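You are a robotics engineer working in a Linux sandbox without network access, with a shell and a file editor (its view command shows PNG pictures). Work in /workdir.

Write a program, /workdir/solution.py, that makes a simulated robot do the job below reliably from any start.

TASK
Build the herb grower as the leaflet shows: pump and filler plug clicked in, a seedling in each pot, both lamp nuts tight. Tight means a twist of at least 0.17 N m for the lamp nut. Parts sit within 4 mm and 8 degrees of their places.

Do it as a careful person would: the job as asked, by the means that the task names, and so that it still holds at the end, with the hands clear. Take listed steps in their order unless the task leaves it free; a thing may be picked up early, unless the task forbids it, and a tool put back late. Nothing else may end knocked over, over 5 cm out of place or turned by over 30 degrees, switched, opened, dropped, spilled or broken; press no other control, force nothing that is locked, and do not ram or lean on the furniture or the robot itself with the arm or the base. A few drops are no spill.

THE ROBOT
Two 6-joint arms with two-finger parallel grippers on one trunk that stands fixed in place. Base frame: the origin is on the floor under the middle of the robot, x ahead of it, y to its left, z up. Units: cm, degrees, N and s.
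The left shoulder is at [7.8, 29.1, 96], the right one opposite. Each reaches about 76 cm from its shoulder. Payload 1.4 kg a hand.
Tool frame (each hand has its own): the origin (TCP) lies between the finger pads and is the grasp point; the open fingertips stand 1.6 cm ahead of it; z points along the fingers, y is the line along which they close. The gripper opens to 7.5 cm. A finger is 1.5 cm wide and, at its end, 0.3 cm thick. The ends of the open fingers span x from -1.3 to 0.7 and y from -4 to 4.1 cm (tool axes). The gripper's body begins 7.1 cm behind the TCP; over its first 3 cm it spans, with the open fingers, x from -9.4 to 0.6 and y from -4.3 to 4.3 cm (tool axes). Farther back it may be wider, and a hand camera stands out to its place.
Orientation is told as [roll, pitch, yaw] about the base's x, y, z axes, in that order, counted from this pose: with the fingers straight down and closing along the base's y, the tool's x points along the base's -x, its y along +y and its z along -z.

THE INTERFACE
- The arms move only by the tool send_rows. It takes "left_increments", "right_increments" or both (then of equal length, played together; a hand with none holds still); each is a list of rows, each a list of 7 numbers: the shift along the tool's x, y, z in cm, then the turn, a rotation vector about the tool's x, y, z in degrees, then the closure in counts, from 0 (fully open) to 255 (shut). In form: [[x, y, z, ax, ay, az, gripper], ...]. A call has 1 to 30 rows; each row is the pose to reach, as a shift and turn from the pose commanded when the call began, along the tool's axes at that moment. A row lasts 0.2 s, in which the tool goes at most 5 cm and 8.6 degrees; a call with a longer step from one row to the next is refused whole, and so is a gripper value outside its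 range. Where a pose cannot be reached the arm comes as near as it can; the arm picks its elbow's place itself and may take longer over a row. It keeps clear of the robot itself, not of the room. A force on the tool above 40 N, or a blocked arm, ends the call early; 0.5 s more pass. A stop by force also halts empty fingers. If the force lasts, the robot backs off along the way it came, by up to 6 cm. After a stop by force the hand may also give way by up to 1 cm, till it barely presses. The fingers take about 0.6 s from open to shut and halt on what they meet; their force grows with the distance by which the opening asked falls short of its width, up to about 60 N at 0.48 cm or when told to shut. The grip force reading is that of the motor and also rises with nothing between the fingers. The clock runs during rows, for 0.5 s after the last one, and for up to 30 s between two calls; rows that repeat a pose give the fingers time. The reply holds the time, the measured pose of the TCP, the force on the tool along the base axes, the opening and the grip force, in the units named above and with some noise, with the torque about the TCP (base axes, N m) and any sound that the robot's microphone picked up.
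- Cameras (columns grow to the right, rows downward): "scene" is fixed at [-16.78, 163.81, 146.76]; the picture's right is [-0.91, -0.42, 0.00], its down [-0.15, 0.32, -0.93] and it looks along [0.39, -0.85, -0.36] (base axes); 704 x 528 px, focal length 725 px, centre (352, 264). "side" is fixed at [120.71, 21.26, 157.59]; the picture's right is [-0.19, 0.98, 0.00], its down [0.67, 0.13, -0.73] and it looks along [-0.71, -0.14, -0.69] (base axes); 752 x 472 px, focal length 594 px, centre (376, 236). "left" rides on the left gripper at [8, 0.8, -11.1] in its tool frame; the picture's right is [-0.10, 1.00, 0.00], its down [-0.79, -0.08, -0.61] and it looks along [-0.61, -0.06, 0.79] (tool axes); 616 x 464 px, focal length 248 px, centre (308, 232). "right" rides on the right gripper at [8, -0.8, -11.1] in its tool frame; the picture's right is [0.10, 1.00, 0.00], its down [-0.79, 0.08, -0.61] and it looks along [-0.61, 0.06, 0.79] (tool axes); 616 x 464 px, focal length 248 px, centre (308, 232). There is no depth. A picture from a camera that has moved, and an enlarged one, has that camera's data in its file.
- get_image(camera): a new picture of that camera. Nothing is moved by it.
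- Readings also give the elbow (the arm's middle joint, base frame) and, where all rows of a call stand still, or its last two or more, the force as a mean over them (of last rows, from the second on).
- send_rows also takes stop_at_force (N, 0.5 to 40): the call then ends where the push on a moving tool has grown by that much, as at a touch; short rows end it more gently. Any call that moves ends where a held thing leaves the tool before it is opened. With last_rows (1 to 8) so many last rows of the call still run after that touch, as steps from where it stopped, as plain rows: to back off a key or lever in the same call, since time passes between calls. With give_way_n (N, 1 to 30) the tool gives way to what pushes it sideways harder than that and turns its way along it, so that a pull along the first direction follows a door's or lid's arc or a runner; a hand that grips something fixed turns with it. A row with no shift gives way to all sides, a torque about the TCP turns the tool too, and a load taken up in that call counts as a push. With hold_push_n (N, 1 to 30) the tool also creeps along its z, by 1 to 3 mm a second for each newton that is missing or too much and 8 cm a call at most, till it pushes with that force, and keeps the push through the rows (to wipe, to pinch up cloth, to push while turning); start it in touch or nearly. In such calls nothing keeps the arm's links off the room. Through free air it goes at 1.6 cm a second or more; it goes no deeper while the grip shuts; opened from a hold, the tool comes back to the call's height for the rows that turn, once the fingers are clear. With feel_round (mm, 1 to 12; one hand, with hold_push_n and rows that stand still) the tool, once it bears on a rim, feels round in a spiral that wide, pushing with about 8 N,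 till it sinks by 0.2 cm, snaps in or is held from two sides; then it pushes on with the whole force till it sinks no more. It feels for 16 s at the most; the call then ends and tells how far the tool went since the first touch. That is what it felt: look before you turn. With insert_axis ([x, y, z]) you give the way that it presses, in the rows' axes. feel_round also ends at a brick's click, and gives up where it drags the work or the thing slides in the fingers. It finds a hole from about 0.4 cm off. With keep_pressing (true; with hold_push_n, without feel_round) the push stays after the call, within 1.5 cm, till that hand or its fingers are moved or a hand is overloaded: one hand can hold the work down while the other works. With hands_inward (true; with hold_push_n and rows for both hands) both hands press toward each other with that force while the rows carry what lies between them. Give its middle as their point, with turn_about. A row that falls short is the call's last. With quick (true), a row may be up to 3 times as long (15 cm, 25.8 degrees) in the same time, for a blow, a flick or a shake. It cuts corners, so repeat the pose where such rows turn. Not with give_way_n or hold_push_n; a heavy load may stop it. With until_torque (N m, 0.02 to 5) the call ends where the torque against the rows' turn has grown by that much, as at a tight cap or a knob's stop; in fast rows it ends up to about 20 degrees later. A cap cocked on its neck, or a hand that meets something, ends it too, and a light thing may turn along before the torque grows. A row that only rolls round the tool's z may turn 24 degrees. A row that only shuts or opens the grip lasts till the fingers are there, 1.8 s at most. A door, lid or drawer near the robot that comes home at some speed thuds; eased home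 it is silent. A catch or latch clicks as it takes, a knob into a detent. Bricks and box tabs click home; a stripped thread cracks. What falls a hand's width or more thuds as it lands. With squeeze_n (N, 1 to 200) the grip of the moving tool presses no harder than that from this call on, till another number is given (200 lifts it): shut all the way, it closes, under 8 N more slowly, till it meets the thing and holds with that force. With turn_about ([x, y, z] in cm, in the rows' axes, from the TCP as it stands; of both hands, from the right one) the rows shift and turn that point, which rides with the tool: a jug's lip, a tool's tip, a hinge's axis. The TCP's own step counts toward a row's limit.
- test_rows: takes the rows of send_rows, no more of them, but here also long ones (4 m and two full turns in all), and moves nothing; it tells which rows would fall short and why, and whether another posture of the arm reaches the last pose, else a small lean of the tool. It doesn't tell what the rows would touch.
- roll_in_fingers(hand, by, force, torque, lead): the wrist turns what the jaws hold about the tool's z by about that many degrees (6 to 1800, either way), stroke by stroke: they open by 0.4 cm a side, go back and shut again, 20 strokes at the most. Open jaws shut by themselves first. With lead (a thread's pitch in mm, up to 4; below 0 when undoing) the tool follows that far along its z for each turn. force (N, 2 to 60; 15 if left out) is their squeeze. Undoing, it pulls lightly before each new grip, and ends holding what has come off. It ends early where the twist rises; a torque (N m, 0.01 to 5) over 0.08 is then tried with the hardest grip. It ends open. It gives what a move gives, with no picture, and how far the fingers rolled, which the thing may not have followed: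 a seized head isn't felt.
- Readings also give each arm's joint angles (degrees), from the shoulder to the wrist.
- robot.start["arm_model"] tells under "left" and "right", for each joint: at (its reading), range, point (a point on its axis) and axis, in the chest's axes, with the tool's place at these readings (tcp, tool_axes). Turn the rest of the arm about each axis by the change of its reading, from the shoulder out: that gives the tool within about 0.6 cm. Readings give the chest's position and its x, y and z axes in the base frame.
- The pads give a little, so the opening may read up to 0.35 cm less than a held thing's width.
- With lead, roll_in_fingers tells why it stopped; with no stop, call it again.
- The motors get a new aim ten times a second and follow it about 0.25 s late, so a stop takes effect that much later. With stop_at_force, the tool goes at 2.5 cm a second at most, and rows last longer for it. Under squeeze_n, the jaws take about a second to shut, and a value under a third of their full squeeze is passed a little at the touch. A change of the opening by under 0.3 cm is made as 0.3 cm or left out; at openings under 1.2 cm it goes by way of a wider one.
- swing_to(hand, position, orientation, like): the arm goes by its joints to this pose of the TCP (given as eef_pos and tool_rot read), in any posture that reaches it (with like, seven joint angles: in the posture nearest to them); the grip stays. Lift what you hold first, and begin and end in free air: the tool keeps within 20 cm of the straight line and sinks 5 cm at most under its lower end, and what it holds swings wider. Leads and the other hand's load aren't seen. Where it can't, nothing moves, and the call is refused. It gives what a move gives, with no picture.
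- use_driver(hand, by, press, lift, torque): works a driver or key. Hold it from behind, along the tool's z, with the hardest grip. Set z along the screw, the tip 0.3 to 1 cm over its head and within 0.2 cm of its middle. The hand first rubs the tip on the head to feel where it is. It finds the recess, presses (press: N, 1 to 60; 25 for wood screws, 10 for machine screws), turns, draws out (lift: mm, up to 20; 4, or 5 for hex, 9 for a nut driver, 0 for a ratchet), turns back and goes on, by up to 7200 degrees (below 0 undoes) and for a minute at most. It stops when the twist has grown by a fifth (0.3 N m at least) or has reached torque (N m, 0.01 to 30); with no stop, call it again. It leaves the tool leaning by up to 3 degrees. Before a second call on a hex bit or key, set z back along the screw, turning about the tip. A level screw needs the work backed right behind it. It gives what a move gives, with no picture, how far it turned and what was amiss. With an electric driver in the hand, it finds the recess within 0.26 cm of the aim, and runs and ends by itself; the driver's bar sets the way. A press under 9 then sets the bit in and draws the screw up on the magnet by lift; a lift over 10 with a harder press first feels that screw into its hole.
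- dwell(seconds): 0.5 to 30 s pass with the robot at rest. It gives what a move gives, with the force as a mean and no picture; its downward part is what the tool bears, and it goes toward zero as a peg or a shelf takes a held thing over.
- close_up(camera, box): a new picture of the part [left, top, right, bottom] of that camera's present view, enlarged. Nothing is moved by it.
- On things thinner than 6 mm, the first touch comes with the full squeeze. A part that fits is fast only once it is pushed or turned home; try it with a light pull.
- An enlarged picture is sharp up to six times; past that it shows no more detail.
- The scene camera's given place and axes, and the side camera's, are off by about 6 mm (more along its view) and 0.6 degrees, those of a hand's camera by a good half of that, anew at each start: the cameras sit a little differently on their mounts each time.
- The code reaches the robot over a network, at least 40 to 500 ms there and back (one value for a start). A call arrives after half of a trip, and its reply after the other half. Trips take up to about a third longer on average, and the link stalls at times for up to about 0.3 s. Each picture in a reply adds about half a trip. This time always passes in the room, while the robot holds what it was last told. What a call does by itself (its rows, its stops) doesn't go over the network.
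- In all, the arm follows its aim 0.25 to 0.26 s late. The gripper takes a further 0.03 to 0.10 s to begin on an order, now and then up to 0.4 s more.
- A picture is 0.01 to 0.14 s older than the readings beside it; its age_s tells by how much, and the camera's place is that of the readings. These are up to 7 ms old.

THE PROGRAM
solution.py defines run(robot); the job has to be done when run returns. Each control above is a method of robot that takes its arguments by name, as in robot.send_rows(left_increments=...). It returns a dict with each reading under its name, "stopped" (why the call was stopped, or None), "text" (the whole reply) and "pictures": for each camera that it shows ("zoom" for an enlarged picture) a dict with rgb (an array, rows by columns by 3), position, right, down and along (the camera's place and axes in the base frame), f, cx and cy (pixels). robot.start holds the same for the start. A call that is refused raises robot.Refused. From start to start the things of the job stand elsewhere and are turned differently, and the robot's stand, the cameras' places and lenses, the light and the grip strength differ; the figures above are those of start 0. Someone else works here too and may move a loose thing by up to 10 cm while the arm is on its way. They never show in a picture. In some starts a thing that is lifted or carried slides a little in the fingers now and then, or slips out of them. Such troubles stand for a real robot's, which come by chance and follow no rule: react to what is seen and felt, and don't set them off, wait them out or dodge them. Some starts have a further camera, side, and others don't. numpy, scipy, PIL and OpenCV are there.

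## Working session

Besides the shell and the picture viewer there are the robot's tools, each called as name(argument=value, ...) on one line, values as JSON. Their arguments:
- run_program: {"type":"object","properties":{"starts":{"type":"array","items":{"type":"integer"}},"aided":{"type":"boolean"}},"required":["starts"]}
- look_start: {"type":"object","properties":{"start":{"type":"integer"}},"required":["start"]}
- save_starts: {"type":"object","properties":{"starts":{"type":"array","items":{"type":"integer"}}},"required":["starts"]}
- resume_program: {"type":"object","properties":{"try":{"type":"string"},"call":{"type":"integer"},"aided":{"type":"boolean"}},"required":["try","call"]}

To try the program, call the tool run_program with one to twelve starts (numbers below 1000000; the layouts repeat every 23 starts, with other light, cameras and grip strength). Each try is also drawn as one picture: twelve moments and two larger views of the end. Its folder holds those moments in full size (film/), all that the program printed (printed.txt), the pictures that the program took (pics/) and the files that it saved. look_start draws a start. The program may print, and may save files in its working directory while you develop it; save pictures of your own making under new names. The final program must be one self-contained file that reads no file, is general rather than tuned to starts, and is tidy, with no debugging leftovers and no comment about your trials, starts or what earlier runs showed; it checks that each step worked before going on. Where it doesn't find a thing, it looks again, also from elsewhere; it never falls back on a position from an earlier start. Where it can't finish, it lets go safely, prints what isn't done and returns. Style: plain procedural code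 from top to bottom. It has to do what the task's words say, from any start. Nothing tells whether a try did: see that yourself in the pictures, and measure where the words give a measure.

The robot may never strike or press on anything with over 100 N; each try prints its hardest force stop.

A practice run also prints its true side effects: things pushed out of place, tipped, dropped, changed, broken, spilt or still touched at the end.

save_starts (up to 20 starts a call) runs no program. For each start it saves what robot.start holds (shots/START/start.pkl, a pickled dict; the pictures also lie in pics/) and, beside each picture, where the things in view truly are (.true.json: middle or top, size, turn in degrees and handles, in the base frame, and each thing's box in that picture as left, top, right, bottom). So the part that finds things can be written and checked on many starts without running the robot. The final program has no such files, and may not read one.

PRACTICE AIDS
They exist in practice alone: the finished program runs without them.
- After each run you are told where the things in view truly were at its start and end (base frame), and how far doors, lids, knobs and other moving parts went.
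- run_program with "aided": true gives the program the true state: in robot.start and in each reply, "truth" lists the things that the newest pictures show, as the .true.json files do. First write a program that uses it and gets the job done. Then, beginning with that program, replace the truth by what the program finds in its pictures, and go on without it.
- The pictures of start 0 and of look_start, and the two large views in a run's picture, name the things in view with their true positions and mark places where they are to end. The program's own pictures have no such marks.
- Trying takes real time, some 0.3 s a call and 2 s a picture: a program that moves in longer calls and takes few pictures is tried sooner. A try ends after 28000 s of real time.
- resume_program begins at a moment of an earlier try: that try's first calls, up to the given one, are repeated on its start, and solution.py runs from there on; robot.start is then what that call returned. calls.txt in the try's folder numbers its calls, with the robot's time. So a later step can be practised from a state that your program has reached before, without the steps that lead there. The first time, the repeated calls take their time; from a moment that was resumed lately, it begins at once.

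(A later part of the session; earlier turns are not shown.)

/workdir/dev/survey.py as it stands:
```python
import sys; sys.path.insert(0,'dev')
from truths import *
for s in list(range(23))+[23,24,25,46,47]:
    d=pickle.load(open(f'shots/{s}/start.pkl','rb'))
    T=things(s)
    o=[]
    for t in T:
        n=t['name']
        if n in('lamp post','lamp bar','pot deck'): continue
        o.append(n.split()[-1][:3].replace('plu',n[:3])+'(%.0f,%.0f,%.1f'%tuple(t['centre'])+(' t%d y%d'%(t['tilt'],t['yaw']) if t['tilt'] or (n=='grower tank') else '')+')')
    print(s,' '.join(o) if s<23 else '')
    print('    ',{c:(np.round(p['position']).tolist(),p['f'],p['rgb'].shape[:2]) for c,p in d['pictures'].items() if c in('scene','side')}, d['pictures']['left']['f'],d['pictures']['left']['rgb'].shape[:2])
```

```bash
cd /workdir && cat src/hand.py src/parts.py src/arms.py
```

```text
# ---------------------------------------------------------------- the shape of an arm

def finger(side):
    """One finger, from cross-sections given as (z, x from, x to, thickness); its pad lies in y = 0."""
    def through(*sections):
        return solid([(x, side * y, z) for z, x0, x1, thick in sections for x in (x0, x1) for y in (0, thick)], BLACK)
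    return shape(through((1.55, -0.7, 0.4, 0.25), (0.8, -1.25, 0.7, 0.35), (-1.3, -2.65, 0.75, 0.65)),
                 through((-1.3, -2.65, 0.75, 0.65), (-5.1, -5.8, 0.9, 2.2)),
                 through((-4.0, -5.0, 0.8, 1.7), (-5.2, -9.9, 0.9, 2.2), (-7.0, -9.9, 0.9, 2.2)))


def palm(side):
    lens = pose([8.0, 0.76 * side, -11.1], turn([0, 0, 5.6 * side]) @ turn([0, -37.7, 0]))
    return shape(solid(block(5.15, 4.3, -8.3, -6.3, x=-4.3), BLACK),
                 solid(block(1.2, 1.6, -10.5, -8.3, x=-8.3), BLACK),
                 solid(block(3.0, 3.0, -19.8, -8.3, x=-4.4, bevel=1.75), BLACK),
                 solid(block(4.7, 0.6, -12.6, -11.5, x=3.3, y=0.5 * side), BLACK),
                 solid(apply(lens, block(1.2, 1.2, -2.7, -0.2)), BLACK))


FINGERS = {side: finger(side) for side in (-1, 1)}
PALMS = {hand: palm(SIDE[hand]) for hand in HANDS}
WRIST_SHAPE = shape(solid(block(3.3, 3.6, -3.3, 4.4), BLACK), solid(block(3.5, 3.0, 3.0, 10.5, x=-6.8), BLACK))
FOREARM_SHAPE = shape(solid(block(3.5, 3.3, -4.0, 2.0, x=-2.5) + block(3.0, 3.3, 23.0, 25.0), WHITE))
UPPER_ARM_SHAPE = shape(solid(block(3.8, 4.2, -4.0, 30.0), WHITE))


def hand_bodies(hand, T, width):
    return [dict(kind="hand", shape=PALMS[hand], T=T)] + \
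           [dict(kind="hand", shape=FINGERS[side], T=T @ pose([0, side * width / 2, 0])) for side in (-1, 1)]


def arm_bodies(hand, q, width):
    T, places, axes = chain(hand, q)
    bodies = hand_bodies(hand, T, width)
    for i, link in enumerate((UPPER_ARM_SHAPE, FOREARM_SHAPE, WRIST_SHAPE)):
        z = unit(places[i + 2] - places[i + 1])
        x = np.array([axes[1, 1] * z[2], -axes[1, 0] * z[2], axes[1, 0] * z[1] - axes[1, 1] * z[0]])
        bodies.append(dict(kind="arm", shape=link, T=pose(places[i + 1], np.array([x, axes[1], z]).T)))
    return bodies


# ---------------------------------------------------------------- the kit

SOCKETS = (-15.2, 15.2)
POT_HOLES = (-10.6, -5.2, 5.2, 10.6)

SHAPES = dict(
    tank=shape(solid(block(13.87, 4.96, 0, 6.0, bevel=0.25), WHITE, [hollow(block(13.62, 4.72, 0.4, 6.0), True)]),
               *[solid(block(1.24, 1.24, 0, 5.55, x=x), WHITE, [hollow(block(0.76, 0.76, 2.0, 5.55, x=x), True)])
                 for x in SOCKETS],
               solid(lathe((1.77, 0.4), (1.77, 1.2)), GREEN, [hollow(lathe((1.45, 0.4), (1.45, 1.2)))])),
    deck=shape(solid(block(13.9, 5.0, 0.7, 1.03), GREEN, [hollow(lathe((1.94, 0.7), (1.94, 1.03), x=x)) for x in POT_HOLES]),
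               solid(block(13.4, 4.5, 0, 0.7), GREEN, [hollow(block(13.2, 4.3, 0, 0.7))]),
               solid(lathe((1.49, 1.03), (1.49, 3.07)), GREEN, [hollow(lathe((1.0, 1.03), (1.0, 3.07)))])),
    bar=shape(solid(block(16.8, 1.9, 0, 1.28), WHITE, [hollow(lathe((0.41, 0), (0.41, 1.28), x=x)) for x in SOCKETS]),
              solid(block(10.95, 0.78, 1.28, 1.55), GREEN)),
    post=shape(solid(block(0.69, 0.69, 0, 14.95), METAL), solid(lathe((0.29, 14.95), (0.29, 17.15)), METAL)),
    pot=shape(solid(lathe((1.35, 0), (1.83, 3.18)), BLACK, [hollow(lathe((1.2, 0.3), (1.65, 3.18)), True)]),
              solid(lathe((2.29, 3.18), (2.29, 4.28)), BLACK, [hollow(lathe((1.7, 3.18), (1.7, 4.28)))])),
    pump=shape(solid(lathe((1.39, 0), (1.39, 2.4)), BLACK), solid(lathe((1.22, 2.4), (1.22, 3.95)), BLACK),
               solid(lathe((0.38, 3.95), (0.38, 4.47)), BLUE)),
    seedling=shape(solid(lathe((0.95, 0), (1.47, 2.8), (1.49, 4.8)), BROWN)),
    plug=shape(solid(lathe((0.88, 0), (0.88, 0.6)), BLUE), solid(lathe((1.45, 0.6), (1.45, 1.8)), BLUE)),
    nut=shape(solid(lathe((1.18, 0), (1.18, 1.2)), GREEN, [hollow(lathe((0.32, 0), (0.32, 1.2)))])))

COUNTS = dict(tank=1, deck=1, bar=1, post=2, pot=4, pump=1, seedling=4, plug=1, nut=2)


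# ---------------------------------------------------------------- where an arm truly is

JOB = {}
ARMS = {}

# An arm's faults: joint zeros, sag per N m, backlash, the slack of joint 5, the arm's stand and the camera's seat.
ZEROS, SAG, LASH, SLACK, STAND, SEAT = (slice(a, b) for a, b in ((0, 6), (6, 12), (12, 18), (18, 19), (19, 25), (25, 31)))
USUAL_FAULTS = np.r_[[0] * 6, 0, 0.04, 0.04, 0.3, 0.3, 0.3, [-0.06] * 6, 0.2, [0] * 12]
FAULT_DOUBT = np.r_[1.5, 2, 2, 5, 5, 5, 0.01, 0.02, 0.02, [0.15] * 3, [0.05] * 6, 0.1,
                    [1.5] * 3, 0.7, 0.7, 0.01, [0.3] * 6]


def begin(robot):
    JOB.clear()
    JOB.update(robot=robot, scene=[], lenses={})
    for camera, picture in robot.start["pictures"].items():
        JOB["lenses"][camera] = dict(lens_of(picture), T=camera_read(picture), gain=np.ones(3))
    for hand in HANDS:
        read = pose_read(hand, robot.start)
        ARMS[hand] = dict(command=read, way=np.zeros(6), counts=0, load=None, faults=USUAL_FAULTS.copy(),
                          mount=inv(read) @ camera_read(robot.start["pictures"][hand]))
    note(robot.start)


def lens_of(picture):
    return dict(f=picture["f"], centre=np.array([picture["cx"], picture["cy"]]) - 0.5, size=np.array(picture["rgb"].shape[1::-1]))


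def camera_read(picture):
    axes = np.array([picture["right"], picture["down"], picture["along"]]).T
    return pose(picture["position"], Rotation.from_matrix(axes).as_matrix())


def weight_torques(hand, q):
    """What the arm's own weight does to each joint, roughly, in N m."""
    T, places, axes = chain(hand, q)
    centres = np.array([places[1], (places[1] + places[2]) / 2, (places[2] + places[3]) / 2,
                        places[4] + 5 * axes[4], places[4], apply(T, [-4.2, 0, -9])])
    borne = np.triu(np.tile([0, 1.5, 1.0, 0.45, 0.4, 0.7], (6, 1))) * 0.0981
    levers = borne @ centres - borne.sum(1)[:, None] * places
    return axes[:, 1] * levers[:, 0] - axes[:, 0] * levers[:, 1]


def fault_effects(hand, q, way):
    """The matrix that takes an arm's faults to the errors of its joint readings."""
    torques = weight_torques(hand, q)
    return np.c_[np.eye(6), np.diag(torques), np.diag(way), np.eye(6)[4] * np.tanh(torques / 0.1), np.zeros((6, 12))]


def stand_of(hand):
    stand = ARMS[hand]["faults"][STAND]
    return shifted(about(ARM_BASE[hand], stand[3:]), stand[:3])


def seat_of(hand):
    seat = ARMS[hand]["faults"][SEAT]
    return pose(seat[:3], turn(seat[3:]))


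def note(reply):
    """Take a reply's readings, and work out where the arms and their loads truly are."""
    JOB["reply"] = reply
    for hand, arm in ARMS.items():
        q = joints_read(hand, reply)
        true = q + fault_effects(hand, q, arm["way"]) @ arm["faults"]
        arm.update(q=q, true=true, read=pose_read(hand, reply), stand=stand_of(hand), width=reply[hand + "_grip_width"],
                   force=np.array(reply.get(hand + "_mean force", reply[hand + "_ft_force"])),
                   moment=np.array(reply[hand + "_moment"]))
        arm["unstand"] = inv(arm["stand"])
        arm["mend"] = arm["stand"] @ chain(hand, true)[0] @ inv(chain(hand, q)[0])
        arm["T"] = arm["mend"] @ arm["read"]
        if arm["load"]:
            arm["load"]["T"] = arm["T"] @ arm["grasp"]


def ask(control, **arguments):
    reply = getattr(JOB["robot"], control)(**arguments)
    note(reply)
    return reply


def reach(hand, T, margin=3.0):
    """True joint angles for a true tool pose, or None where they or their readings would be out of range."""
    arm = ARMS[hand]
    q = joints_for(hand, arm["unstand"] @ T, margin)
    if q is None:
        return None
    read = q - arm["faults"][ZEROS]
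    return q if np.all((read > JOINT_LOW + margin) & (read < JOINT_HIGH - margin)) else None


def tool_at(hand, q):
    return ARMS[hand]["stand"] @ chain(hand, q)[0]


def robot_bodies(hand, q=None, width=None):
    arm = ARMS[hand]
    bodies = arm_bodies(hand, arm["true"] if q is None else q, arm["width"] if width is None else width)
    return [dict(body, T=arm["stand"] @ body["T"]) for body in bodies]


# ---------------------------------------------------------------- moving an arm

def counts_for(width):
    return int(np.clip(round((7.5 - width) * 34.3), 0, 255))


def commands_for(hand, path):
    """The poses to command for a path of true joint angles."""
    arm = ARMS[hand]
    commands = []
    for before, q in zip([arm["true"]] + path, path):
        arm["way"] = np.clip(arm["way"] + (q - before) / 0.4, -1, 1)
        commands.append(chain(hand, q - fault_effects(hand, q, arm["way"]) @ arm["faults"])[0])
    return commands


def in_steps(start, poses, length=4.8, degrees=8.4):
    """The poses, with more between them wherever a step would be longer than allowed."""
    steps = []
    for A, B in zip([start] + poses, poses):
        count = max(1, math.ceil(max(np.divide(gap(A, B), (length, degrees)))))
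        steps += [between(A, B, (i + 1) / count) for i in range(count)]
    return steps


def send(commands, **options):
    """Play commanded poses for one hand or both. Gives the reason for a stop, or None."""
    commands = {hand: in_steps(ARMS[hand]["command"], poses) for hand, poses in commands.items()}
    count = max(map(len, commands.values()))
    for first in range(0, count, 30):
        rows = {}
        for hand, poses in commands.items():
            arm = ARMS[hand]
            batch = [poses[min(i, len(poses) - 1)] for i in range(first, min(first + 30, count))]
            steps = [inv(arm["command"]) @ T for T in batch]
            rows[hand + "_increments"] = [[*D[:3, 3].tolist(), *turn_of(D).tolist(), arm["counts"]] for D in steps]
            arm["command"] = batch[-1]
        stopped = ask("send_rows", **rows, **options)["stopped"]
        if stopped:
            for hand in commands:
                ARMS[hand]["command"] = ARMS[hand]["read"]
            return stopped
    return None


def follow(hand, path, **options):
    return send({hand: commands_for(hand, path)}, **options)


def by_joints(hand, a, b, length=3.5, degrees=7.0):
    """A path that turns all joints evenly from one set of angles to another."""
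    poses = [chain(hand, a + (b - a) * s)[0] for s in np.linspace(0, 1, 5)]
    count = max(1, math.ceil(4 * np.max([np.divide(gap(A, B), (length, degrees)) for A, B in zip(poses, poses[1:])])))
    return [a + (b - a) * (i + 1) / count for i in range(count)]
```

```bash
cd /workdir && cat src/see.py src/fit.py src/calib.py src/survey.py src/ground.py
```

```text
# ---------------------------------------------------------------- taking pictures

def project(view, points):
    """Pixel places and depths of points in a view."""
    C = view["eye"]["T"]
    local = (points - C[:3, 3]) @ C[:3, :3]
    depth = np.maximum(local[..., 2], 0.3)
    return view["f"] * local[..., :2] / depth[..., None] + view["centre"], local[..., 2]


def rays_of(view, pixels):
    flat = (pixels - view["centre"]) / view["f"]
    return unit(np.c_[flat, np.ones(len(flat))]) @ view["eye"]["T"][:3, :3].T


def in_picture(view, pixels, depth, border=3):
    return (depth > 2) & np.all((pixels > border) & (pixels < view["size"] - 1 - border), axis=-1)


def sample(image, pixels):
    pixels = pixels.astype(np.float32)
    return cv2.remap(image, pixels[..., 0], pixels[..., 1], cv2.INTER_LINEAR, borderMode=cv2.BORDER_REPLICATE)


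def ramp(values, nought, full):
    return np.clip((values - nought) / (full - nought), 0, 1)


def colours_of(rgb):
    """How well balanced pixels suit each of the named colours, from 0 to 1, along a last axis."""
    r, g, b = np.moveaxis(np.log(rgb + np.float32(12)), -1, 0)
    light = (r + g + b) / 3
    leaf = ramp(g - r, 0.05, 0.2) * ramp(g - b, 0.08, 0.25)
    blue = ramp(b - r, 0.3, 0.6) * ramp(b - g, 0.12, 0.3)
    plain = (1 - leaf) * (1 - blue)
    return np.stack([plain * ramp(light, 4.45, 4.0) * ramp(b - r, -0.55, -0.25),
                     ramp(light, 4.5, 4.1) * ramp(b - r, -0.15, -0.35) * ramp(g - r, -0.1, -0.22),
                     leaf * ramp(b - r, -0.5, -0.25),
                     blue,
                     plain * ramp(light, 4.2, 4.7) * ramp(b - r, -0.26, -0.13),
                     plain * ramp(light, 3.8, 4.2) * ramp(b - r, -0.36, -0.16),
                     plain * ramp(light, 3.9, 4.4) * ramp(b - r, -0.13, -0.28),
                     np.ones_like(light)], axis=-1)


def balance(view):
    """Take the camera's brightness and colour cast out of a view."""
    view["balanced"] = cv2.GaussianBlur(view["rgb"] * np.float32(JOB["lenses"][view["camera"]]["gain"]), (0, 0), 0.6)


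def covered_by(view, bodies):
    """The part of a picture that these bodies cover, with a rim round it."""
    u, v = np.meshgrid(np.arange(3.5, view["size"][0], 8), np.arange(3.5, view["size"][1], 8))
    who = cast(view["eye"]["T"][:3, 3], rays_of(view, np.c_[u.ravel(), v.ravel()]), bodies)[1].reshape(u.shape)
    return cv2.resize(cv2.dilate((who >= 0).astype(np.uint8), np.ones((3, 3))), tuple(view["size"].tolist())) > 0


def camera_now(camera):
    """A camera as it stands, without a picture."""
    lens = JOB["lenses"][camera]
    if camera in HANDS:
        return dict(lens, eye=dict(T=ARMS[camera]["T"] @ ARMS[camera]["mount"] @ seat_of(camera), doubt=(0.08, 0.1)))
    return dict(lens, eye=dict(T=lens["T"], doubt=(0.2, 0.06)))


def take(camera, points=None):
    """A view from a camera: the whole picture, or the part round some points, enlarged."""
    view = dict(camera_now(camera), camera=camera)
    if points is None:
        picture = JOB["robot"].get_image(camera=camera)["pictures"][camera]
    else:
        pixels = np.clip(project(view, points)[0], 0, view["size"])
        half = np.clip((np.ptp(pixels, axis=0) / view["size"]).max(), 1 / 6, 1) * view["size"] / 2
        middle = np.clip((pixels.min(0) + pixels.max(0)) / 2, half, view["size"] - half)
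        box = np.round(np.r_[middle - half, middle + half]).astype(int).tolist()
        picture = JOB["robot"].close_up(camera=camera, box=box)["pictures"]["zoom"]
    view.update(lens_of(picture), rgb=picture["rgb"], arms=robot_bodies("left") + robot_bodies("right"))
    if camera in HANDS:
        arm = ARMS[camera]
        view.update(q=arm["q"], way=arm["way"], read=camera_read(picture))
        view["eye"]["T"] = arm["mend"] @ view["read"] @ seat_of(camera)
    view["hidden"] = covered_by(view, view["arms"])
    balance(view)
    return view


# ---------------------------------------------------------------- fitting shapes to pictures

def outline(body, view, scene):
    """Points on the edges of a body that a view should show, with the colours expected on both sides."""
    origin = view["eye"]["T"][:3, 3]
    eye = apply(inv(body["T"]), origin)
    a, b, left, right = body["shape"]["edges"].transpose(1, 0, 2)
    sees_left, sees_right = ((eye - a) * left).sum(1) > 0, ((eye - a) * right).sum(1) > 0
    shown = (sees_left != sees_right) | (sees_left & ((left * right).sum(1) < 0.5))
    a, b = a[shown], b[shown]
    spacing = np.maximum(4 * np.linalg.norm((a + b) / 2 - eye, axis=1) / view["f"], 0.05 + body["shape"]["radius"] / 80)
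    local, which = along_edges(a, b, spacing)
    points = apply(body["T"], local)
    pixels, depth = project(view, points)
    keep = in_picture(view, pixels, depth)
    if keep.sum() < 6:
        return None
    local, points, pixels, depth, which = local[keep], points[keep], pixels[keep], depth[keep], which[keep]
    tangent = unit(project(view, points + 0.01 * unit(b - a)[which] @ body["T"][:3, :3].T)[0] - pixels)
    normal = tangent[:, ::-1] * [1, -1]
    scale = view["f"] / depth
    aside = np.maximum(1.2, 0.05 * scale)[:, None] * normal
    bodies = [body] + [other for other in scene if other is not body] + view["arms"]
    met, who, colour = [v.reshape(5, -1) for v in
                        cast(origin, rays_of(view, np.vstack([pixels + k * aside for k in (0, -1, 1, -3, 3)])), bodies)]
    distance = np.linalg.norm(points - origin, axis=1)
    covered = (who > 0) & (met < distance - 0.3) & (who >= len(bodies) - len(view["arms"]))
    keep = (met[0] > distance - 0.15) & ~covered.any(0) & (who[1:3] == 0).any(0)
    keep &= (colour[1] != colour[2]) | ~np.isin(colour[1], (BLACK, BROWN))
    if keep.sum() < 6:
        return None
    return dict(body=body, view=view, local=local[keep], pixels=pixels[keep], normal=normal[keep], scale=scale[keep],
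                colours=colour[1:3, keep].T, own=(who[1:3, keep] == 0).T)


def search_edges(line, reach):
    """Look across an outline, `reach` cm to either side, for the three likeliest edges at each point."""
    step = np.maximum(0.6, reach * line["scale"] / 14)
    steps = np.arange(-17, 18)
    across = line["pixels"][:, None] + (step[:, None] * steps)[..., None] * line["normal"][:, None]
    sideways = (line["normal"][:, ::-1] * [1, -1] * np.maximum(1.2, 0.04 * line["scale"])[:, None])[:, None]
    lab = sum(sample(line["view"]["lab"], across + k * sideways).astype(np.float32) for k in (-1, 0, 1)) / 3
    slope = np.linalg.norm((lab[:, 2:] - lab[:, :-2]) * [1, 1.5, 1], axis=2)
    before, here, after = slope[:, 1:-3], slope[:, 2:-2], slope[:, 3:-1]
    place = (steps[3:-3] + np.clip(0.5 * (after - before) / np.maximum(2 * here - before - after, 1e-3), -0.5, 0.5))
    place *= step[:, None]
    score = here ** 2 / (here ** 2 + 12.0 ** 2) * (here >= before) * (here > after) * (here > 4)
    score *= np.abs(place) < (reach * line["scale"] + 2)[:, None]
    score *= colour_agreement(line, lab)
    best = np.argsort(-score, axis=1)[:, :3]
    line["found"], line["score"] = np.take_along_axis(place, best, 1), np.take_along_axis(score, best, 1)


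def fit(views, loose, scene, reaches=(0.6, 0.25, 0.1), steady=False):
    """Move bodies, and within their doubt the cameras, till the outlines lie on the edges in the pictures.

    `loose` pairs each body with how far it may be from where it is believed to be: cm and degrees, base axes.
    Each body is given the number of outline points in view and the share of them that found an edge."""
    eyes = list({id(view["eye"]): view["eye"] for view in views}.values())
    things = [body for body, _ in loose] + eyes
    slot = {id(thing): slice(6 * i, 6 * i + 6) for i, thing in enumerate(things)}
    pivots = [body["shape"]["middle"] for body, _ in loose] + [np.zeros(3)] * len(eyes)
    doubts = [doubt for _, doubt in loose] + [(1e-3, 1e-3) if steady else eye["doubt"] for eye in eyes]
    firmness = np.concatenate([np.repeat(doubt, 6 // len(doubt)) for doubt in doubts]) ** -2.0
    moved = np.zeros(len(firmness))
    lines = []
    for reach in reaches:
        lines = [line for view in views for body, _ in loose for line in [outline(body, view, scene)] if line]
        for line in lines:
            search_edges(line, reach)
        for width in np.array([0.7, 0.5, 0.35, 0.25, 0.2]) * reach:
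            H, g = np.diag(firmness), -firmness * moved
            for line in lines:
                body, view = line["body"], line["view"]
                C = view["eye"]["T"]
                points = apply(body["T"], line["local"])
                pixels, depth = project(view, points)
                misses = line["found"] - ((pixels - line["pixels"]) * line["normal"]).sum(1)[:, None]
                trust = line["score"] / (1 + misses ** 2 / (1 + (1.5 * width * line["scale"][:, None]) ** 2)) ** 2
                pick = np.arange(len(trust)), trust.argmax(1)
                noise = np.hypot(0.6, 0.03 * line["scale"])
                line["good"] = (np.abs(misses[pick]) < 2 * noise) & (line["score"][pick] > 0.08)
                weight = trust[pick] / (2 * noise) ** 2
                pull = np.c_[view["f"] * line["normal"], -((pixels - view["centre"]) * line["normal"]).sum(1)]
                pull = pull / np.maximum(depth, 1)[:, None] @ C[:3, :3].T
                J = np.c_[pull, np.radians(np.cross(points - apply(body["T"], body["shape"]["middle"]), pull)),
                          -pull, -np.radians(np.cross(points - C[:3, 3], pull))]
                k = np.r_[slot[id(body)], slot[id(view["eye"])]]
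                H[np.ix_(k, k)] += J.T @ (J * weight[:, None])
                g[k] += J.T @ (weight * misses[pick])
            change = np.linalg.solve(H, g)
            moved += change
            for thing, pivot, step in zip(things, pivots, change.reshape(-1, 6)):
                thing["T"] = shifted(about(apply(thing["T"], pivot), step[3:]) @ thing["T"], step[:3])
    for body, _ in loose:
        good = np.concatenate([line["good"] for line in lines if line["body"] is body] + [[False]])
        body["seen"], body["match"] = len(good) - 1, good.mean()
    return lines


# ---------------------------------------------------------------- learning the arms' faults from pictures of the room

def landmarks(view):
    """Describe the distinct spots of a picture that aren't on the robot."""
    grey = cv2.cvtColor(view["rgb"], cv2.COLOR_RGB2GRAY)
    spots, marks = cv2.SIFT_create(2000, contrastThreshold=0.015).detectAndCompute(grey, (~view["hidden"]).astype(np.uint8))
    if len(spots) < 2:
        return np.zeros((2, 2)), np.zeros((2, 128), np.float32)
    flat = (np.array([spot.pt for spot in spots]) - 0.25 - view["centre"]) / view["f"]
    return flat, np.sqrt(marks / marks.sum(1, keepdims=True))


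def tracks(views, spots, slack):
    """Spots that several views share: each sighting's view, the spot's number and its place in the picture plane."""
    first = np.cumsum([0] + [len(flat) for flat, _ in spots])
    rays = [unit(np.c_[flat, np.ones(len(flat))]) @ view["eye"]["T"][:3, :3].T for view, (flat, _) in zip(views, spots)]
    links = []
    for i, j in itertools.combinations(range(len(views)), 2):
        likeness = spots[i][1] @ spots[j][1].T
        a, b = np.arange(len(likeness)), likeness.argmax(1)
        best = likeness[a, b]
        keep = best >= likeness.max(0)[b]
        likeness[a, b] = 0
        keep &= 1 - best < 0.65 * (1 - likeness.max(1))
        base = views[j]["eye"]["T"][:3, 3] - views[i]["eye"]["T"][:3, 3]
        keep &= np.abs((unit(np.cross(base, rays[i])) * rays[j][b]).sum(1)) < slack
        a, b = a[keep], b[keep]
        if slack > 0.02:
            agree = cv2.findEssentialMat(spots[i][0][a], spots[j][0][b], np.eye(3), cv2.RANSAC, 0.99, 0.004, 100)[1] \
                if len(a) >= 14 else None
            if agree is None or agree.sum() < 13:
                continue
            a, b = a[agree.ravel() > 0], b[agree.ravel() > 0]
        links.append(np.c_[a + first[i], b + first[j]])
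    links = np.vstack(links).T
    graph = sparse.coo_matrix((np.ones(links.shape[1]), tuple(links)), shape=(first[-1], first[-1]))
    seen = np.repeat(np.arange(len(views)), np.diff(first)), connected_components(graph, directed=False)[1]
    return sift_tracks((*seen, np.vstack([flat for flat, _ in spots])), np.ones(first[-1], bool))


def sift_tracks(sightings, keep):
    where, which, flat = sightings
    pairs = np.unique(np.c_[which, where][keep], axis=0)
    keep = keep & (np.bincount(pairs[:, 0], minlength=which.max() + 1)[which] >= 3)
    return where[keep], np.unique(which[keep], return_inverse=True)[1], flat[keep]


def sum_by(which, values):
    total = np.zeros((which.max() + 1, *values.shape[1:]))
    np.add.at(total, which, values)
    return total


def cross_rays(cameras, sightings):
    """The points where the sight lines of each spot meet, and by what angle each line misses."""
    where, which, flat = sightings
    origins = cameras[where, :3, 3]
    rays = unit(np.einsum("nij,nj->ni", cameras[where, :3, :3], np.c_[flat, np.ones(len(flat))]))
    misses = np.ones(len(rays))
    for _ in range(4):
        M = (np.eye(3) - rays[:, :, None] * rays[:, None]) / (misses[:, None, None] + 0.01)
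        points = np.linalg.solve(sum_by(which, M) + 1e-9 * np.eye(3), sum_by(which, M @ origins[..., None]))[..., 0]
        misses = np.linalg.norm(unit(points[which] - origins) - rays, axis=1)
    return points, misses


def place_cameras(views, jitter):
    """Set the views' cameras by the arms' faults. Gives them, and how they move with the faults and the jitter."""
    size = len(USUAL_FAULTS)
    effects = np.zeros((len(views), 6, 2 * size + jitter.size))
    for i, view in enumerate(views):
        hand, first = view["camera"], size * HANDS.index(view["camera"])
        stand, errors = stand_of(hand), fault_effects(hand, view["q"], view["way"])
        T, places, axes = chain(hand, view["q"] + errors @ ARMS[hand]["faults"] + jitter[i])
        C = view["eye"]["T"] = stand @ T @ inv(chain(hand, view["q"])[0]) @ view["read"] @ seat_of(hand)
        places, axes = np.vstack([places, [ARM_BASE[hand]] * 3]), np.vstack([axes, np.eye(3)])
        turns = np.r_[np.radians(np.cross(axes, C[:3, 3] - apply(stand, places))).T, axes.T]
        own = effects[i, :, first:first + size]
        own[:] = turns[:, :6] @ errors
        own[:, STAND], own[:, SEAT] = np.c_[np.eye(6, 3), turns[:, 6:]], np.kron(np.eye(2), C[:3, :3])
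        effects[i, :, 2 * size + 6 * i:2 * size + 6 * i + 6] = turns[:, :6]
    return np.array([view["eye"]["T"] for view in views]), effects.reshape(6 * len(views), -1)


def adjust(views, sightings, jitter, widths):
    """Bundle adjustment of the arms' faults. Gives the spots whose place came out surely."""
    where, which, flat = sightings
    firmness = np.r_[FAULT_DOUBT, FAULT_DOUBT, np.full(jitter.size, 0.08)] ** -2.0
    points = None
    for width in np.array(widths) / views[0]["f"]:
        cameras, effects = place_cameras(views, jitter)
        if points is None or width > 0.005:
            points = cross_rays(cameras, sightings)[0]
        R, offset = cameras[where, :3, :3], points[which] - cameras[where, :3, 3]
        local = np.einsum("nji,nj->ni", R, offset)
        depth = np.maximum(local[:, 2:], 3)
        misses = flat - local[:, :2] / depth
        trust = (local[:, 2] > 3) / (1 + (misses ** 2).sum(1) / width ** 2)
        weight = (trust / (0.6 * width))[:, None]
        pull = (R[:, :, :2].transpose(0, 2, 1) - (local[:, :2] / depth)[..., None] * R[:, None, :, 2]) * (weight / depth)[..., None]
        swing = -np.concatenate([pull, np.radians(np.cross(offset[:, None], pull))], axis=2)
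        rows = np.arange(len(flat) + 1)
        by_point = sparse.bsr_matrix((pull, which, rows)).tocsr()
        by_camera = sparse.bsr_matrix((swing, where, rows), shape=(2 * len(flat), 6 * len(views))).tocsr()
        spread = np.linalg.inv(sum_by(which, pull.transpose(0, 2, 1) @ pull) + 1e-6 * np.eye(3))
        loose = sparse.bsr_matrix((spread, np.arange(len(points)), np.arange(len(points) + 1))).tocsr()
        shared, wanted = by_camera.T @ by_point, (misses * weight).ravel()
        H = effects.T @ (by_camera.T @ by_camera - shared @ loose @ shared.T).toarray() @ effects
        g = effects.T @ (by_camera.T @ wanted - shared @ (loose @ (by_point.T @ wanted)))
        unusual = np.concatenate([ARMS[hand]["faults"] - USUAL_FAULTS for hand in HANDS] + [jitter.ravel()])
        change = np.linalg.solve(H + np.diag(firmness), g - firmness * unusual)
        for hand, step in zip(HANDS, change[:-jitter.size].reshape(2, -1)):
            ARMS[hand]["faults"] += step
        jitter += change[-jitter.size:].reshape(-1, 6)
        points += (loose @ (by_point.T @ wanted - shared.T @ (effects @ change))).reshape(-1, 3)
    return points[(np.trace(spread, axis1=1, axis2=2) < 0.5 ** 2) & (np.bincount(which, trust > 0.4) >= 3)]


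def calibrate(views):
    """Learn the arms' faults. Gives points on the surfaces around."""
    spots = [landmarks(view) for view in views]
    jitter = np.zeros((len(views), 6))
    for slack, widths in ((0.25, (30, 20, 20, 10, 10, 5, 5, 3, 2, 1, 1)), (0.008, (2, 1, 0.7, 0.7, 0.7))):
        sightings = tracks(views, spots, slack)
        misses = cross_rays(place_cameras(views, jitter)[0], sightings)[1]
        points = adjust(views, sift_tracks(sightings, misses < 1.5 * slack), jitter, widths)
        print('   sightings',len(misses),np.bincount(sightings[0]).min(),'median miss px',round(np.median(misses)*247,2),'jit',jitter.std(0),len(points))  # DEV
    return points


# ---------------------------------------------------------------- a first look round

# Poses of the left hand, high above any table: x, y, z, heading, tilt and lean. The right hand mirrors them.
SURVEY = ((46, 11, 93, 15, 60, -30), (37, 12, 93, 35, 20, -35), (40, 11, 95, 35, -10, -15), (51, 30, 93, 95, 15, -5),
          (45, 37, 94, 90, 60, -5), (30, 60, 95, 60, 45, 0), (20, 54, 95, 70, 0, 10), (23, 59, 102, 15, -5, 25),
          (27, 66, 107, -35, 0, 35), (35, 64, 94, -15, 30, -5), (39, 58, 92, -35, 60, 25), (32, 40, 92, -45, 50, -10),
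          (52, 22, 93, -70, 65, 40), (54, 21, 109, -95, -15, 40), (48, 26, 98, -5, 25, 0))


def survey():
    """Views of the table and the room from many poses of both hands."""
    views = []
    for x, y, z, heading, tilt, lean in SURVEY:
        goals = {hand: joints_for(hand, pose([x, y * s, z], tool_turn(heading * s, tilt, lean * s))) for hand, s in SIDE.items()}
        send({hand: commands_for(hand, by_joints(hand, ARMS[hand]["true"], q) + [q]) for hand, q in goals.items()})
        views += [take(hand) for hand in HANDS]
    return views


# ---------------------------------------------------------------- the table

WOOD_RGB = np.array([193.0, 161.0, 108.0])
CELL = 0.3
MAP_CORNER, MAP_SIZE = np.array([-15.0, -96.0]), (370, 640)
MAP = np.stack(np.indices(MAP_SIZE), axis=2) * CELL + MAP_CORNER


def from_above(view, image, z):
    """A picture laid onto the map of the level plane at a height."""
    lens = np.array([[view["f"], 0, view["centre"][0]], [0, view["f"], view["centre"][1]], [0, 0, 1]])
    H = lens @ inv(view["eye"]["T"])[:3] @ np.array([[0, CELL, MAP_CORNER[0]], [CELL, 0, MAP_CORNER[1]], [0, 0, z], [0, 0, 1]])
    return cv2.warpPerspective(image, H, MAP_SIZE[::-1], flags=cv2.INTER_LINEAR | cv2.WARP_INVERSE_MAP)


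def sharpness(view, z):
    """How well a view would show each cell of the map, from 0 to 1."""
    C = view["eye"]["T"]
    depth = (MAP - C[:2, 3]) @ C[:2, 2] + (z - C[2, 3]) * C[2, 2]
    return np.float32((depth > 5) / np.maximum(7 * depth / view["f"], 1) ** 2)


def relief(views, heights):
    """For each cell of the map: the height at which the views agree best about the grain there, and how well."""
    grains, weights = [], []
    for view in views:
        weights.append(from_above(view, np.float32(~view["hidden"]), np.mean(heights)) * sharpness(view, np.mean(heights)))
        grey = np.log(view["rgb"].mean(2, dtype=np.float32) + 8)
        grain = cv2.GaussianBlur(grey, (0, 0), 0.9) - cv2.GaussianBlur(grey, (0, 0), 3)
        grains.append(grain / np.sqrt(cv2.GaussianBlur(grain ** 2, (0, 0), 3) + 1e-5) * ~view["hidden"])
    best, level = np.zeros(MAP_SIZE, np.float32), np.zeros(MAP_SIZE)
    for z in heights:
        laid = [from_above(view, grain, z) * weight for view, grain, weight in zip(views, grains, weights)]
        agreement = cv2.blur(sum(laid) ** 2 - sum(one ** 2 for one in laid), (9, 9))
        level[agreement > best] = z
        best = np.maximum(best, agreement)
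    return level, best / (cv2.blur(sum(weights) ** 2 - sum(weight ** 2 for weight in weights), (9, 9)) + 2)


def main_plane(points, thickness, suits):
    """The plane that most points lie in, among those whose upward normal suits: a point, that normal and the points."""
    chance = np.random.default_rng(0)
    best = np.zeros(len(points), bool)
    for a, b, c in points[chance.integers(len(points), size=(3000, 3))]:
        normal = unit(np.cross(b - a, c - a))
        if normal @ normal > 0.5 and suits(normal * np.sign(normal[2])):
            best = max(best, np.abs((points - a) @ normal) < thickness, key=np.count_nonzero)
    for _ in range(4):
        middle = points[best].mean(0)
        normal = np.linalg.svd(points[best] - middle, full_matrices=False)[2][2]
        best = np.abs((points - middle) @ normal) < thickness
    return middle, normal * np.sign(normal[2]), points[best]


def level_table(views, points):
    """Find the table top by its grain and turn everything known so that it is level. Gives the points, turned."""
    near = points[(np.linalg.norm(points[:, :2], axis=1) < 100) & (points[:, 2] > 50), 2]
    lowest = min(z for z in near if np.mean(np.abs(near - z) < 1.5) > 0.05)
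    level, agreement = relief(views, lowest + np.arange(-4.5, 3.5, 0.2))
    grained = np.dstack([MAP, level])[::3, ::3][agreement[::3, ::3] > 0.3]
    middle, normal, top = main_plane(grained, 0.2, lambda normal: normal[2] > 0.997)
    levelling = about(middle, np.degrees(np.cross(normal, UP)))
    for hand in HANDS:
        stand = levelling @ stand_of(hand)
        ARMS[hand]["faults"][STAND] = np.r_[apply(stand, ARM_BASE[hand]) - ARM_BASE[hand], turn_of(stand)]
    for view in views:
        view["eye"]["T"] = levelling @ view["eye"]["T"]
    note(JOB["reply"])
    JOB.update(table=middle[2], wood=apply(levelling, top))
    print('   table',lowest.round(1),middle,len(top),len(grained),np.std((top-middle)@normal).round(3))  # DEV
    return apply(levelling, points)


def learn_gains(views):
    """Set each camera's gains so that the table's wood looks alike in all of them."""
    for camera, lens in JOB["lenses"].items():
        seen = [WOOD_RGB[None]]
        for view in (view for view in views if view["camera"] == camera):
            pixels, depth = project(view, JOB["wood"])
            u, v = pixels[in_picture(view, pixels, depth)].astype(int).T
            seen.append(view["rgb"][v, u][~view["hidden"][v, u]])
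        lens["gain"] = WOOD_RGB / np.percentile(np.vstack(seen), 35, axis=0)
    for view in views:
        balance(view)


def colour_maps(views, heights):
    """For each height and cell of the map, how far the views agree on each colour there."""
    maps = np.zeros((len(heights), *MAP_SIZE, 8), np.float32)
    for view in views:
        colours = colours_of(view["balanced"]) * ~view["hidden"][..., None]
        halves = [np.ascontiguousarray(half) for half in np.dsplit(colours, 2)]
        weight = sharpness(view, np.mean(heights))[..., None]
        for layer, z in zip(maps, heights):
            layer += np.dstack([from_above(view, half, z) for half in halves]) * weight
    return maps / (maps[..., OTHER:] + 0.25)
```

```bash
cd /workdir && cat dev/lib.py dev/wrap.py dev/s1.py dev/t2.py dev/t7.py; ls runs/011_start0 runs/011_start0/pics | head -40; cat shots/0/pics/*scene.true.json | head -c 5000
```

```text
import sys,json,glob,pickle,os
sys.path.insert(0,'/workdir/src'); sys.path.insert(0,'/workdir/dev')
from kin import *
from mont import mont
np.set_printoptions(precision=2,suppress=True,linewidth=200)
def load(run):
    run=glob.glob(f'/workdir/runs/{run:03d}_*')[0] if isinstance(run,int) else run
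    L=pickle.load(open(run+'/log.pkl','rb'))
    fs=[f for f in sorted(glob.glob(run+'/pics/*.png')) if not os.path.basename(f).startswith('000')]
    P=[l for l in L if l['pics']]
    assert len(fs)==len(P),(len(fs),len(P))
    out=[]
    for f,l in zip(fs,P):
        p=dict(list(l['pics'].values())[0]); p['file']=f; p['cam']=l['kw']['camera']; p['read']=l['read']; p['truth']=l['truth']; p['n']=l['n'];p['cmd']=l['cmd']
        p['C']=pose(p['position'],Rotation.from_matrix(np.array([p['right'],p['down'],p['along']]).T).as_matrix())
        out.append(p)
    return L,out
def proj(p,X,C=None):
    c=apply(inv(p['C'] if C is None else C),X)
    return np.stack([p['f']*c[...,0]/c[...,2]+p['cx']-0.5,p['f']*c[...,1]/c[...,2]+p['cy']-0.5],-1)
def rectify(p,T,ur,vr,s=20,C=None,gamma=1,grid=1,im=None):
    u,v=np.meshgrid(np.arange(ur[0],ur[1],1/s),np.arange(vr[0],vr[1],1/s))
    uv=proj(p,apply(T,np.stack([u,v,u*0],-1)),C).astype(np.float32)
    if im is None: im=cv2.imread(p['file'])
    o=cv2.remap(im,uv[...,0],uv[...,1],cv2.INTER_CUBIC)
    o=(255*(o/255.)**gamma).astype(np.uint8)
    g=o.copy()
    if grid:
      for a in np.arange(np.ceil(ur[0]/grid)*grid,ur[1],grid):
        x=int(round((a-ur[0])*s)); cv2.line(g,(x,0),(x,9999),(0,0,255) if abs(a)<1e-6 else (255,255,0),1); cv2.putText(o,'%g'%a,(x+1,10),0,0.33,(0,0,255),1)
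      for a in np.arange(np.ceil(vr[0]/grid)*grid,vr[1],grid):
        y=int(round((a-vr[0])*s)); cv2.line(g,(0,y),(9999,y),(0,0,255) if abs(a)<1e-6 else (255,255,0),1); cv2.putText(o,'%g'%a,(1,y-1),0,0.33,(0,0,255),1)
    return cv2.addWeighted(o,0.72,g,0.28,0)
def use(*fs):
    import __main__
    for f in fs: exec(compile(open('/workdir/'+f).read(),f,'exec'),__main__.__dict__)
def toview(p,eye=None):
    return dict(lab=cv2.cvtColor(cv2.GaussianBlur(cv2.imread(p['file']),(0,0),0.7),cv2.COLOR_BGR2Lab),f=p['f'],centre=np.array([p['cx'],p['cy']])-0.5,eye=eye or dict(T=p['C'].copy(),doubt=(1,1)),arms=[],p=p)
def draw(view,lines,s=1,project=None):
    import __main__
    im=cv2.resize(cv2.cvtColor(view['lab'],cv2.COLOR_Lab2BGR),None,fx=s,fy=s,interpolation=cv2.INTER_CUBIC)
    for l in lines:
        if l['view'] is view:
            px=(__main__.project(view,apply(l['body']['T'],l['local']))[0]+0.5)*s-0.5
            for q,g in zip(px,l.get('good',np.ones(len(px)))): cv2.circle(im,(int(q[0]*16),int(q[1]*16)),10,(255,255,0) if g else (0,0,255),-1,cv2.LINE_AA,4)
    return im
import time
SRC=['kin','geo','hand','parts','arms','see','fit','calib','survey','ground','find','plan','skills','job']
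def useall(): use(*[f'src/{f}.py' for f in SRC if os.path.exists(f'/workdir/src/{f}.py')])
class Done(Exception): pass
class Replay:
    class Refused(Exception): pass
    def __init__(s,run):
        s.run=run; s.start,s.log=pickle.load(open(run+'/log.pkl','rb')); s.i=0; s.k=0
        s.fs=[f for f in sorted(glob.glob(run+'/pics/*.png')) if not os.path.basename(f).startswith('000_')]
    def __getattr__(s,name):
        def f(**kw):
            if s.i>=len(s.log): raise Done('end of log')
            n,k,r=s.log[s.i]; s.i+=1
            if n!=name or k.get('camera')!=kw.get('camera'): raise Done(f'diverged at {s.i}: {n} vs {name}')
            r=dict(r,pictures={c:dict(p) for c,p in r['pictures'].items()})
            for p in r['pictures'].values(): p['rgb']=cv2.imread(s.fs[s.k])[...,::-1].copy(); s.k+=1
            return r
        return f
def loadcal(s):
    import __main__ as m
    V,F,X,J,A,truth=pickle.load(open(f'/workdir/tmp/cal{s}.pkl','rb')); m.JOB.clear(); m.JOB.update(J); m.ARMS.update(A)
    B=m.robot_bodies('left')+m.robot_bodies('right')
    for v in V+F: v['arms']=[dict(b,T=T) for b,T in zip(B,v['arms'])]
    return V,F,X,truth

import pickle, time, sys, os, traceback
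np.set_printoptions(precision=2, suppress=True, linewidth=200)
DEV = dict(log=[], n=0, t0=time.time())
def _strip(r):
    return {**{k: v for k, v in r.items() if k != 'arm_model'}, 'pictures': {c: {k: v for k, v in p.items() if k != 'rgb'} for c, p in r['pictures'].items()}}
class _Proxy:
    def __init__(s, robot): s.r = robot; s.start = robot.start; s.Refused = robot.Refused
    def __getattr__(s, name):
        def f(**kw):
            try: r = getattr(s.r, name)(**kw)
            except s.Refused as e:
                print('REFUSED', name, e); raise
            DEV['n'] += 1; DEV['log'].append((name, kw, _strip(r)))
            if r.get('truth'): DEV['truth'] = r['truth']
            extra = [l for l in r['text'].split('\n') if not l.startswith(('time', 'left_', 'right_', 'chest', 'taken', 'left joints', 'right joints'))]
            if extra and name == 'send_rows': print('    #%d' % DEV['n'], ' | '.join(extra)[:260])
            return r
        return f
def say(*a): print('[%d %.0fs]' % (DEV['n'], JOB['reply']['time']), *[round(float(x), 2) if isinstance(x, float) else x for x in a], flush=True)
def keep(tag=''):
    if not DEV.get('replay'): pickle.dump(({k: v for k, v in JOB.items() if k not in ('robot', 'reply', 'views')}, ARMS), open('state_%d.pkl' % DEV['n'], 'wb'))
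    say('kept', tag)
def restore(robot, run, n):
    import glob
    J, A = pickle.load(open(glob.glob('/workdir/runs/%03d_*/state_%d.pkl' % (run, n))[0], 'rb'))
    JOB.clear(); JOB.update(J, robot=robot); ARMS.update(A); note(robot.start); DEV['n'] = n
_run = run
def run(robot):
    DEV.update(log=[], n=0, t0=time.time(), truth=robot.start.get('truth'))
    try: _run(_Proxy(robot))
    finally:
        print('real %.0f s, cpu %.0f s' % (time.time() - DEV['t0'], time.process_time()))
        if not DEV.get('replay'): pickle.dump((robot.start, DEV['log']), open('log.pkl', 'wb'))

def run(robot):
    begin(robot)
    V=survey()
    V+=[take(c) for c in JOB['lenses'] if c not in HANDS]
from lib import *
useall()
for s in sys.argv[1:]:
    R=Replay('runs/011_start'+s); begin(R); V=survey(); t=time.time(); print(s); X=calibrate(V); t1=time.time(); X=level_table(V,X)
    print('   t',round(t1-t),round(time.time()-t1),*[ARMS[h]['faults'][k] for h in HANDS for k in (ZEROS,STAND)])
    F=[take(c) for c in JOB['lenses'] if c not in HANDS]
    for v in V+F: v['arms']=[b['T'] for b in v['arms']]
    pickle.dump((V,F,X,{k:v for k,v in JOB.items() if k!='robot'},ARMS,R.start['truth']),open(f'tmp/cal{s}.pkl','wb'))
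from lib import *
useall()
PAL=np.array([[255,0,255],[0,60,255],[0,255,0],[255,80,0],[200,200,200],[55,55,0],[0,60,70],[0,0,0]],np.float32)
rows=[]
for s in sys.argv[1:]:
    V,F,X,truth=loadcal(s); learn_gains(V+F); t=time.time()
    M=colour_maps(V,JOB['table']+np.array([1.2,3,6.5])); print(time.time()-t)
    a,b=(20,340) if s=='5' else (130,330)
    rows.append(np.hstack([np.clip(m[a:b,(300 if s in('5','21') else 130):][:,:420]**2@PAL,0,255).astype(np.uint8) for m in M]))
w=max(r.shape[1] for r in rows)
cv2.imwrite('tmp/g.png',cv2.resize(np.vstack([np.pad(r,((0,0),(0,w-r.shape[1]),(0,0))) for r in rows]),None,fx=1.25,fy=1.25))
runs/011_start0:
calls.txt
film
film.png
log.pkl
pics
printed.txt
solution.py

runs/011_start0/pics:
000_left.json
000_left.png
000_right.json
000_right.png
000_scene.json
000_scene.png
000_side.json
000_side.png
002_left.json
002_left.png
003_right.json
003_right.png
006_left.json
006_left.png
007_right.json
007_right.png
009_left.json
009_left.png
010_right.json
010_right.png
013_left.json
013_left.png
014_right.json
014_right.png
016_left.json
016_left.png
017_right.json
017_right.png
020_left.json
020_left.png
{"time_s": 0.0, "things": [{"name": "grower tank", "centre": [52.0, 12.5, 77.9], "size": [32.8, 10.0, 6.0], "yaw": -90.0, "tilt": 0, "foot_top_z": [74.9, 80.9], "box": [302, 264, 385, 332]}, {"name": "pot deck", "centre": [64.5, 39.5, 76.4], "size": [27.8, 10.0, 3.1], "yaw": -90.0, "tilt": 0, "foot_top_z": [74.9, 78.0], "box": [188, 309, 294, 370]}, {"name": "grow pot", "centre": [42.3, 58.2, 75.8], "size": [4.6, 4.4, 4.3], "yaw": 177.0, "tilt": 75, "foot_top_z": [72.3, 79.4], "box": [275, 387, 304, 412]}, {"name": "seedling plug", "centre": [41.0, -22.0, 78.2], "size": [3.0, 3.0, 6.7], "yaw": -85.0, "tilt": 0, "foot_top_z": [74.9, 81.6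], "box": [427, 246, 438, 270]}, {"name": "grow pot", "centre": [54.0, 43.0, 77.0], "size": [4.6, 4.4, 4.3], "yaw": -90.0, "tilt": 0, "foot_top_z": [74.9, 79.2], "box": [266, 333, 288, 359]}, {"name": "seedling plug", "centre": [46.2, -14.8, 78.2], "size": [3.0, 3.0, 6.7], "yaw": -53.0, "tilt": 0, "foot_top_z": [74.9, 81.6], "box": [401, 251, 412, 272]}, {"name": "grow pot", "centre": [43.6, 36.9, 77.0], "size": [4.6, 4.4, 4.3], "yaw": -158.0, "tilt": 0, "foot_top_z": [74.9, 79.2], "box": [323, 331, 345, 357]}, {"name": "seedling plug", "centre": [37.6, -27.7, 77.3], "size": [3.0, 3.0, 6.7], "yaw": -103.0, "tilt": 0, "foot_top_z": [74.0, 80.7], "box": [444, 245, 455, 269]}, {"name": "grow pot", "centre": [42.2, 14.3, 77.0], "size": [4.6, 4.4, 4.3], "yaw": -91.0, "tilt": 0, "foot_top_z": [74.9, 79.2], "box": [370, 296, 389, 319]}, {"name": "seedling plug", "centre": [66.8, -31.1, 77.3], "size": [3.0, 3.0, 6.7], "yaw": -44.0, "tilt": 0, "foot_top_z": [74.0, 80.7], "box": [356, 228, 366, 248]}, {"name": "lamp post", "centre": [60.6, -17.5, 76.4], "size": [1.4, 1.4, 17.2], "yaw": -90.0, "tilt": 90, "foot_top_z": [75.7, 77.1], "box": [335, 253, 391, 266]}, {"name": "lamp post", "centre": [60.6, -24.0, 76.4], "size": [1.4, 1.4, 17.2], "yaw": -90.0, "tilt": 90, "foot_top_z": [75.7, 77.1], "box": [344, 246, 399, 259]}, {"name": "lamp bar", "centre": [66.8, 5.0, 75.7], "size": [33.6, 3.8, 1.6], "yaw": -90.0, "tilt": 0, "foot_top_z": [74.9, 76.5], "box": [268, 261, 340, 311]}, {"name": "water pump", "centre": [48.1, 51.5, 76.2], "size": [2.8, 2.8, 4.5], "yaw": -147.0, "tilt": 92, "foot_top_z": [74.7, 77.7], "box": [270, 367, 293, 382]}, {"name": "filler plug", "centre": [37.0, 44.8, 74.9], "size": [3.0, 3.0, 1.8], "yaw": 141.0, "tilt": 0, "foot_top_z": [74.0, 75.8], "box": [339, 370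, 354, 383]}, {"name": "lamp nut", "centre": [57.6, -10.5, 75.5], "size": [2.5, 2.4, 1.2], "yaw": -115.0, "tilt": 0, "foot_top_z": [74.9, 76.1]}]}
```

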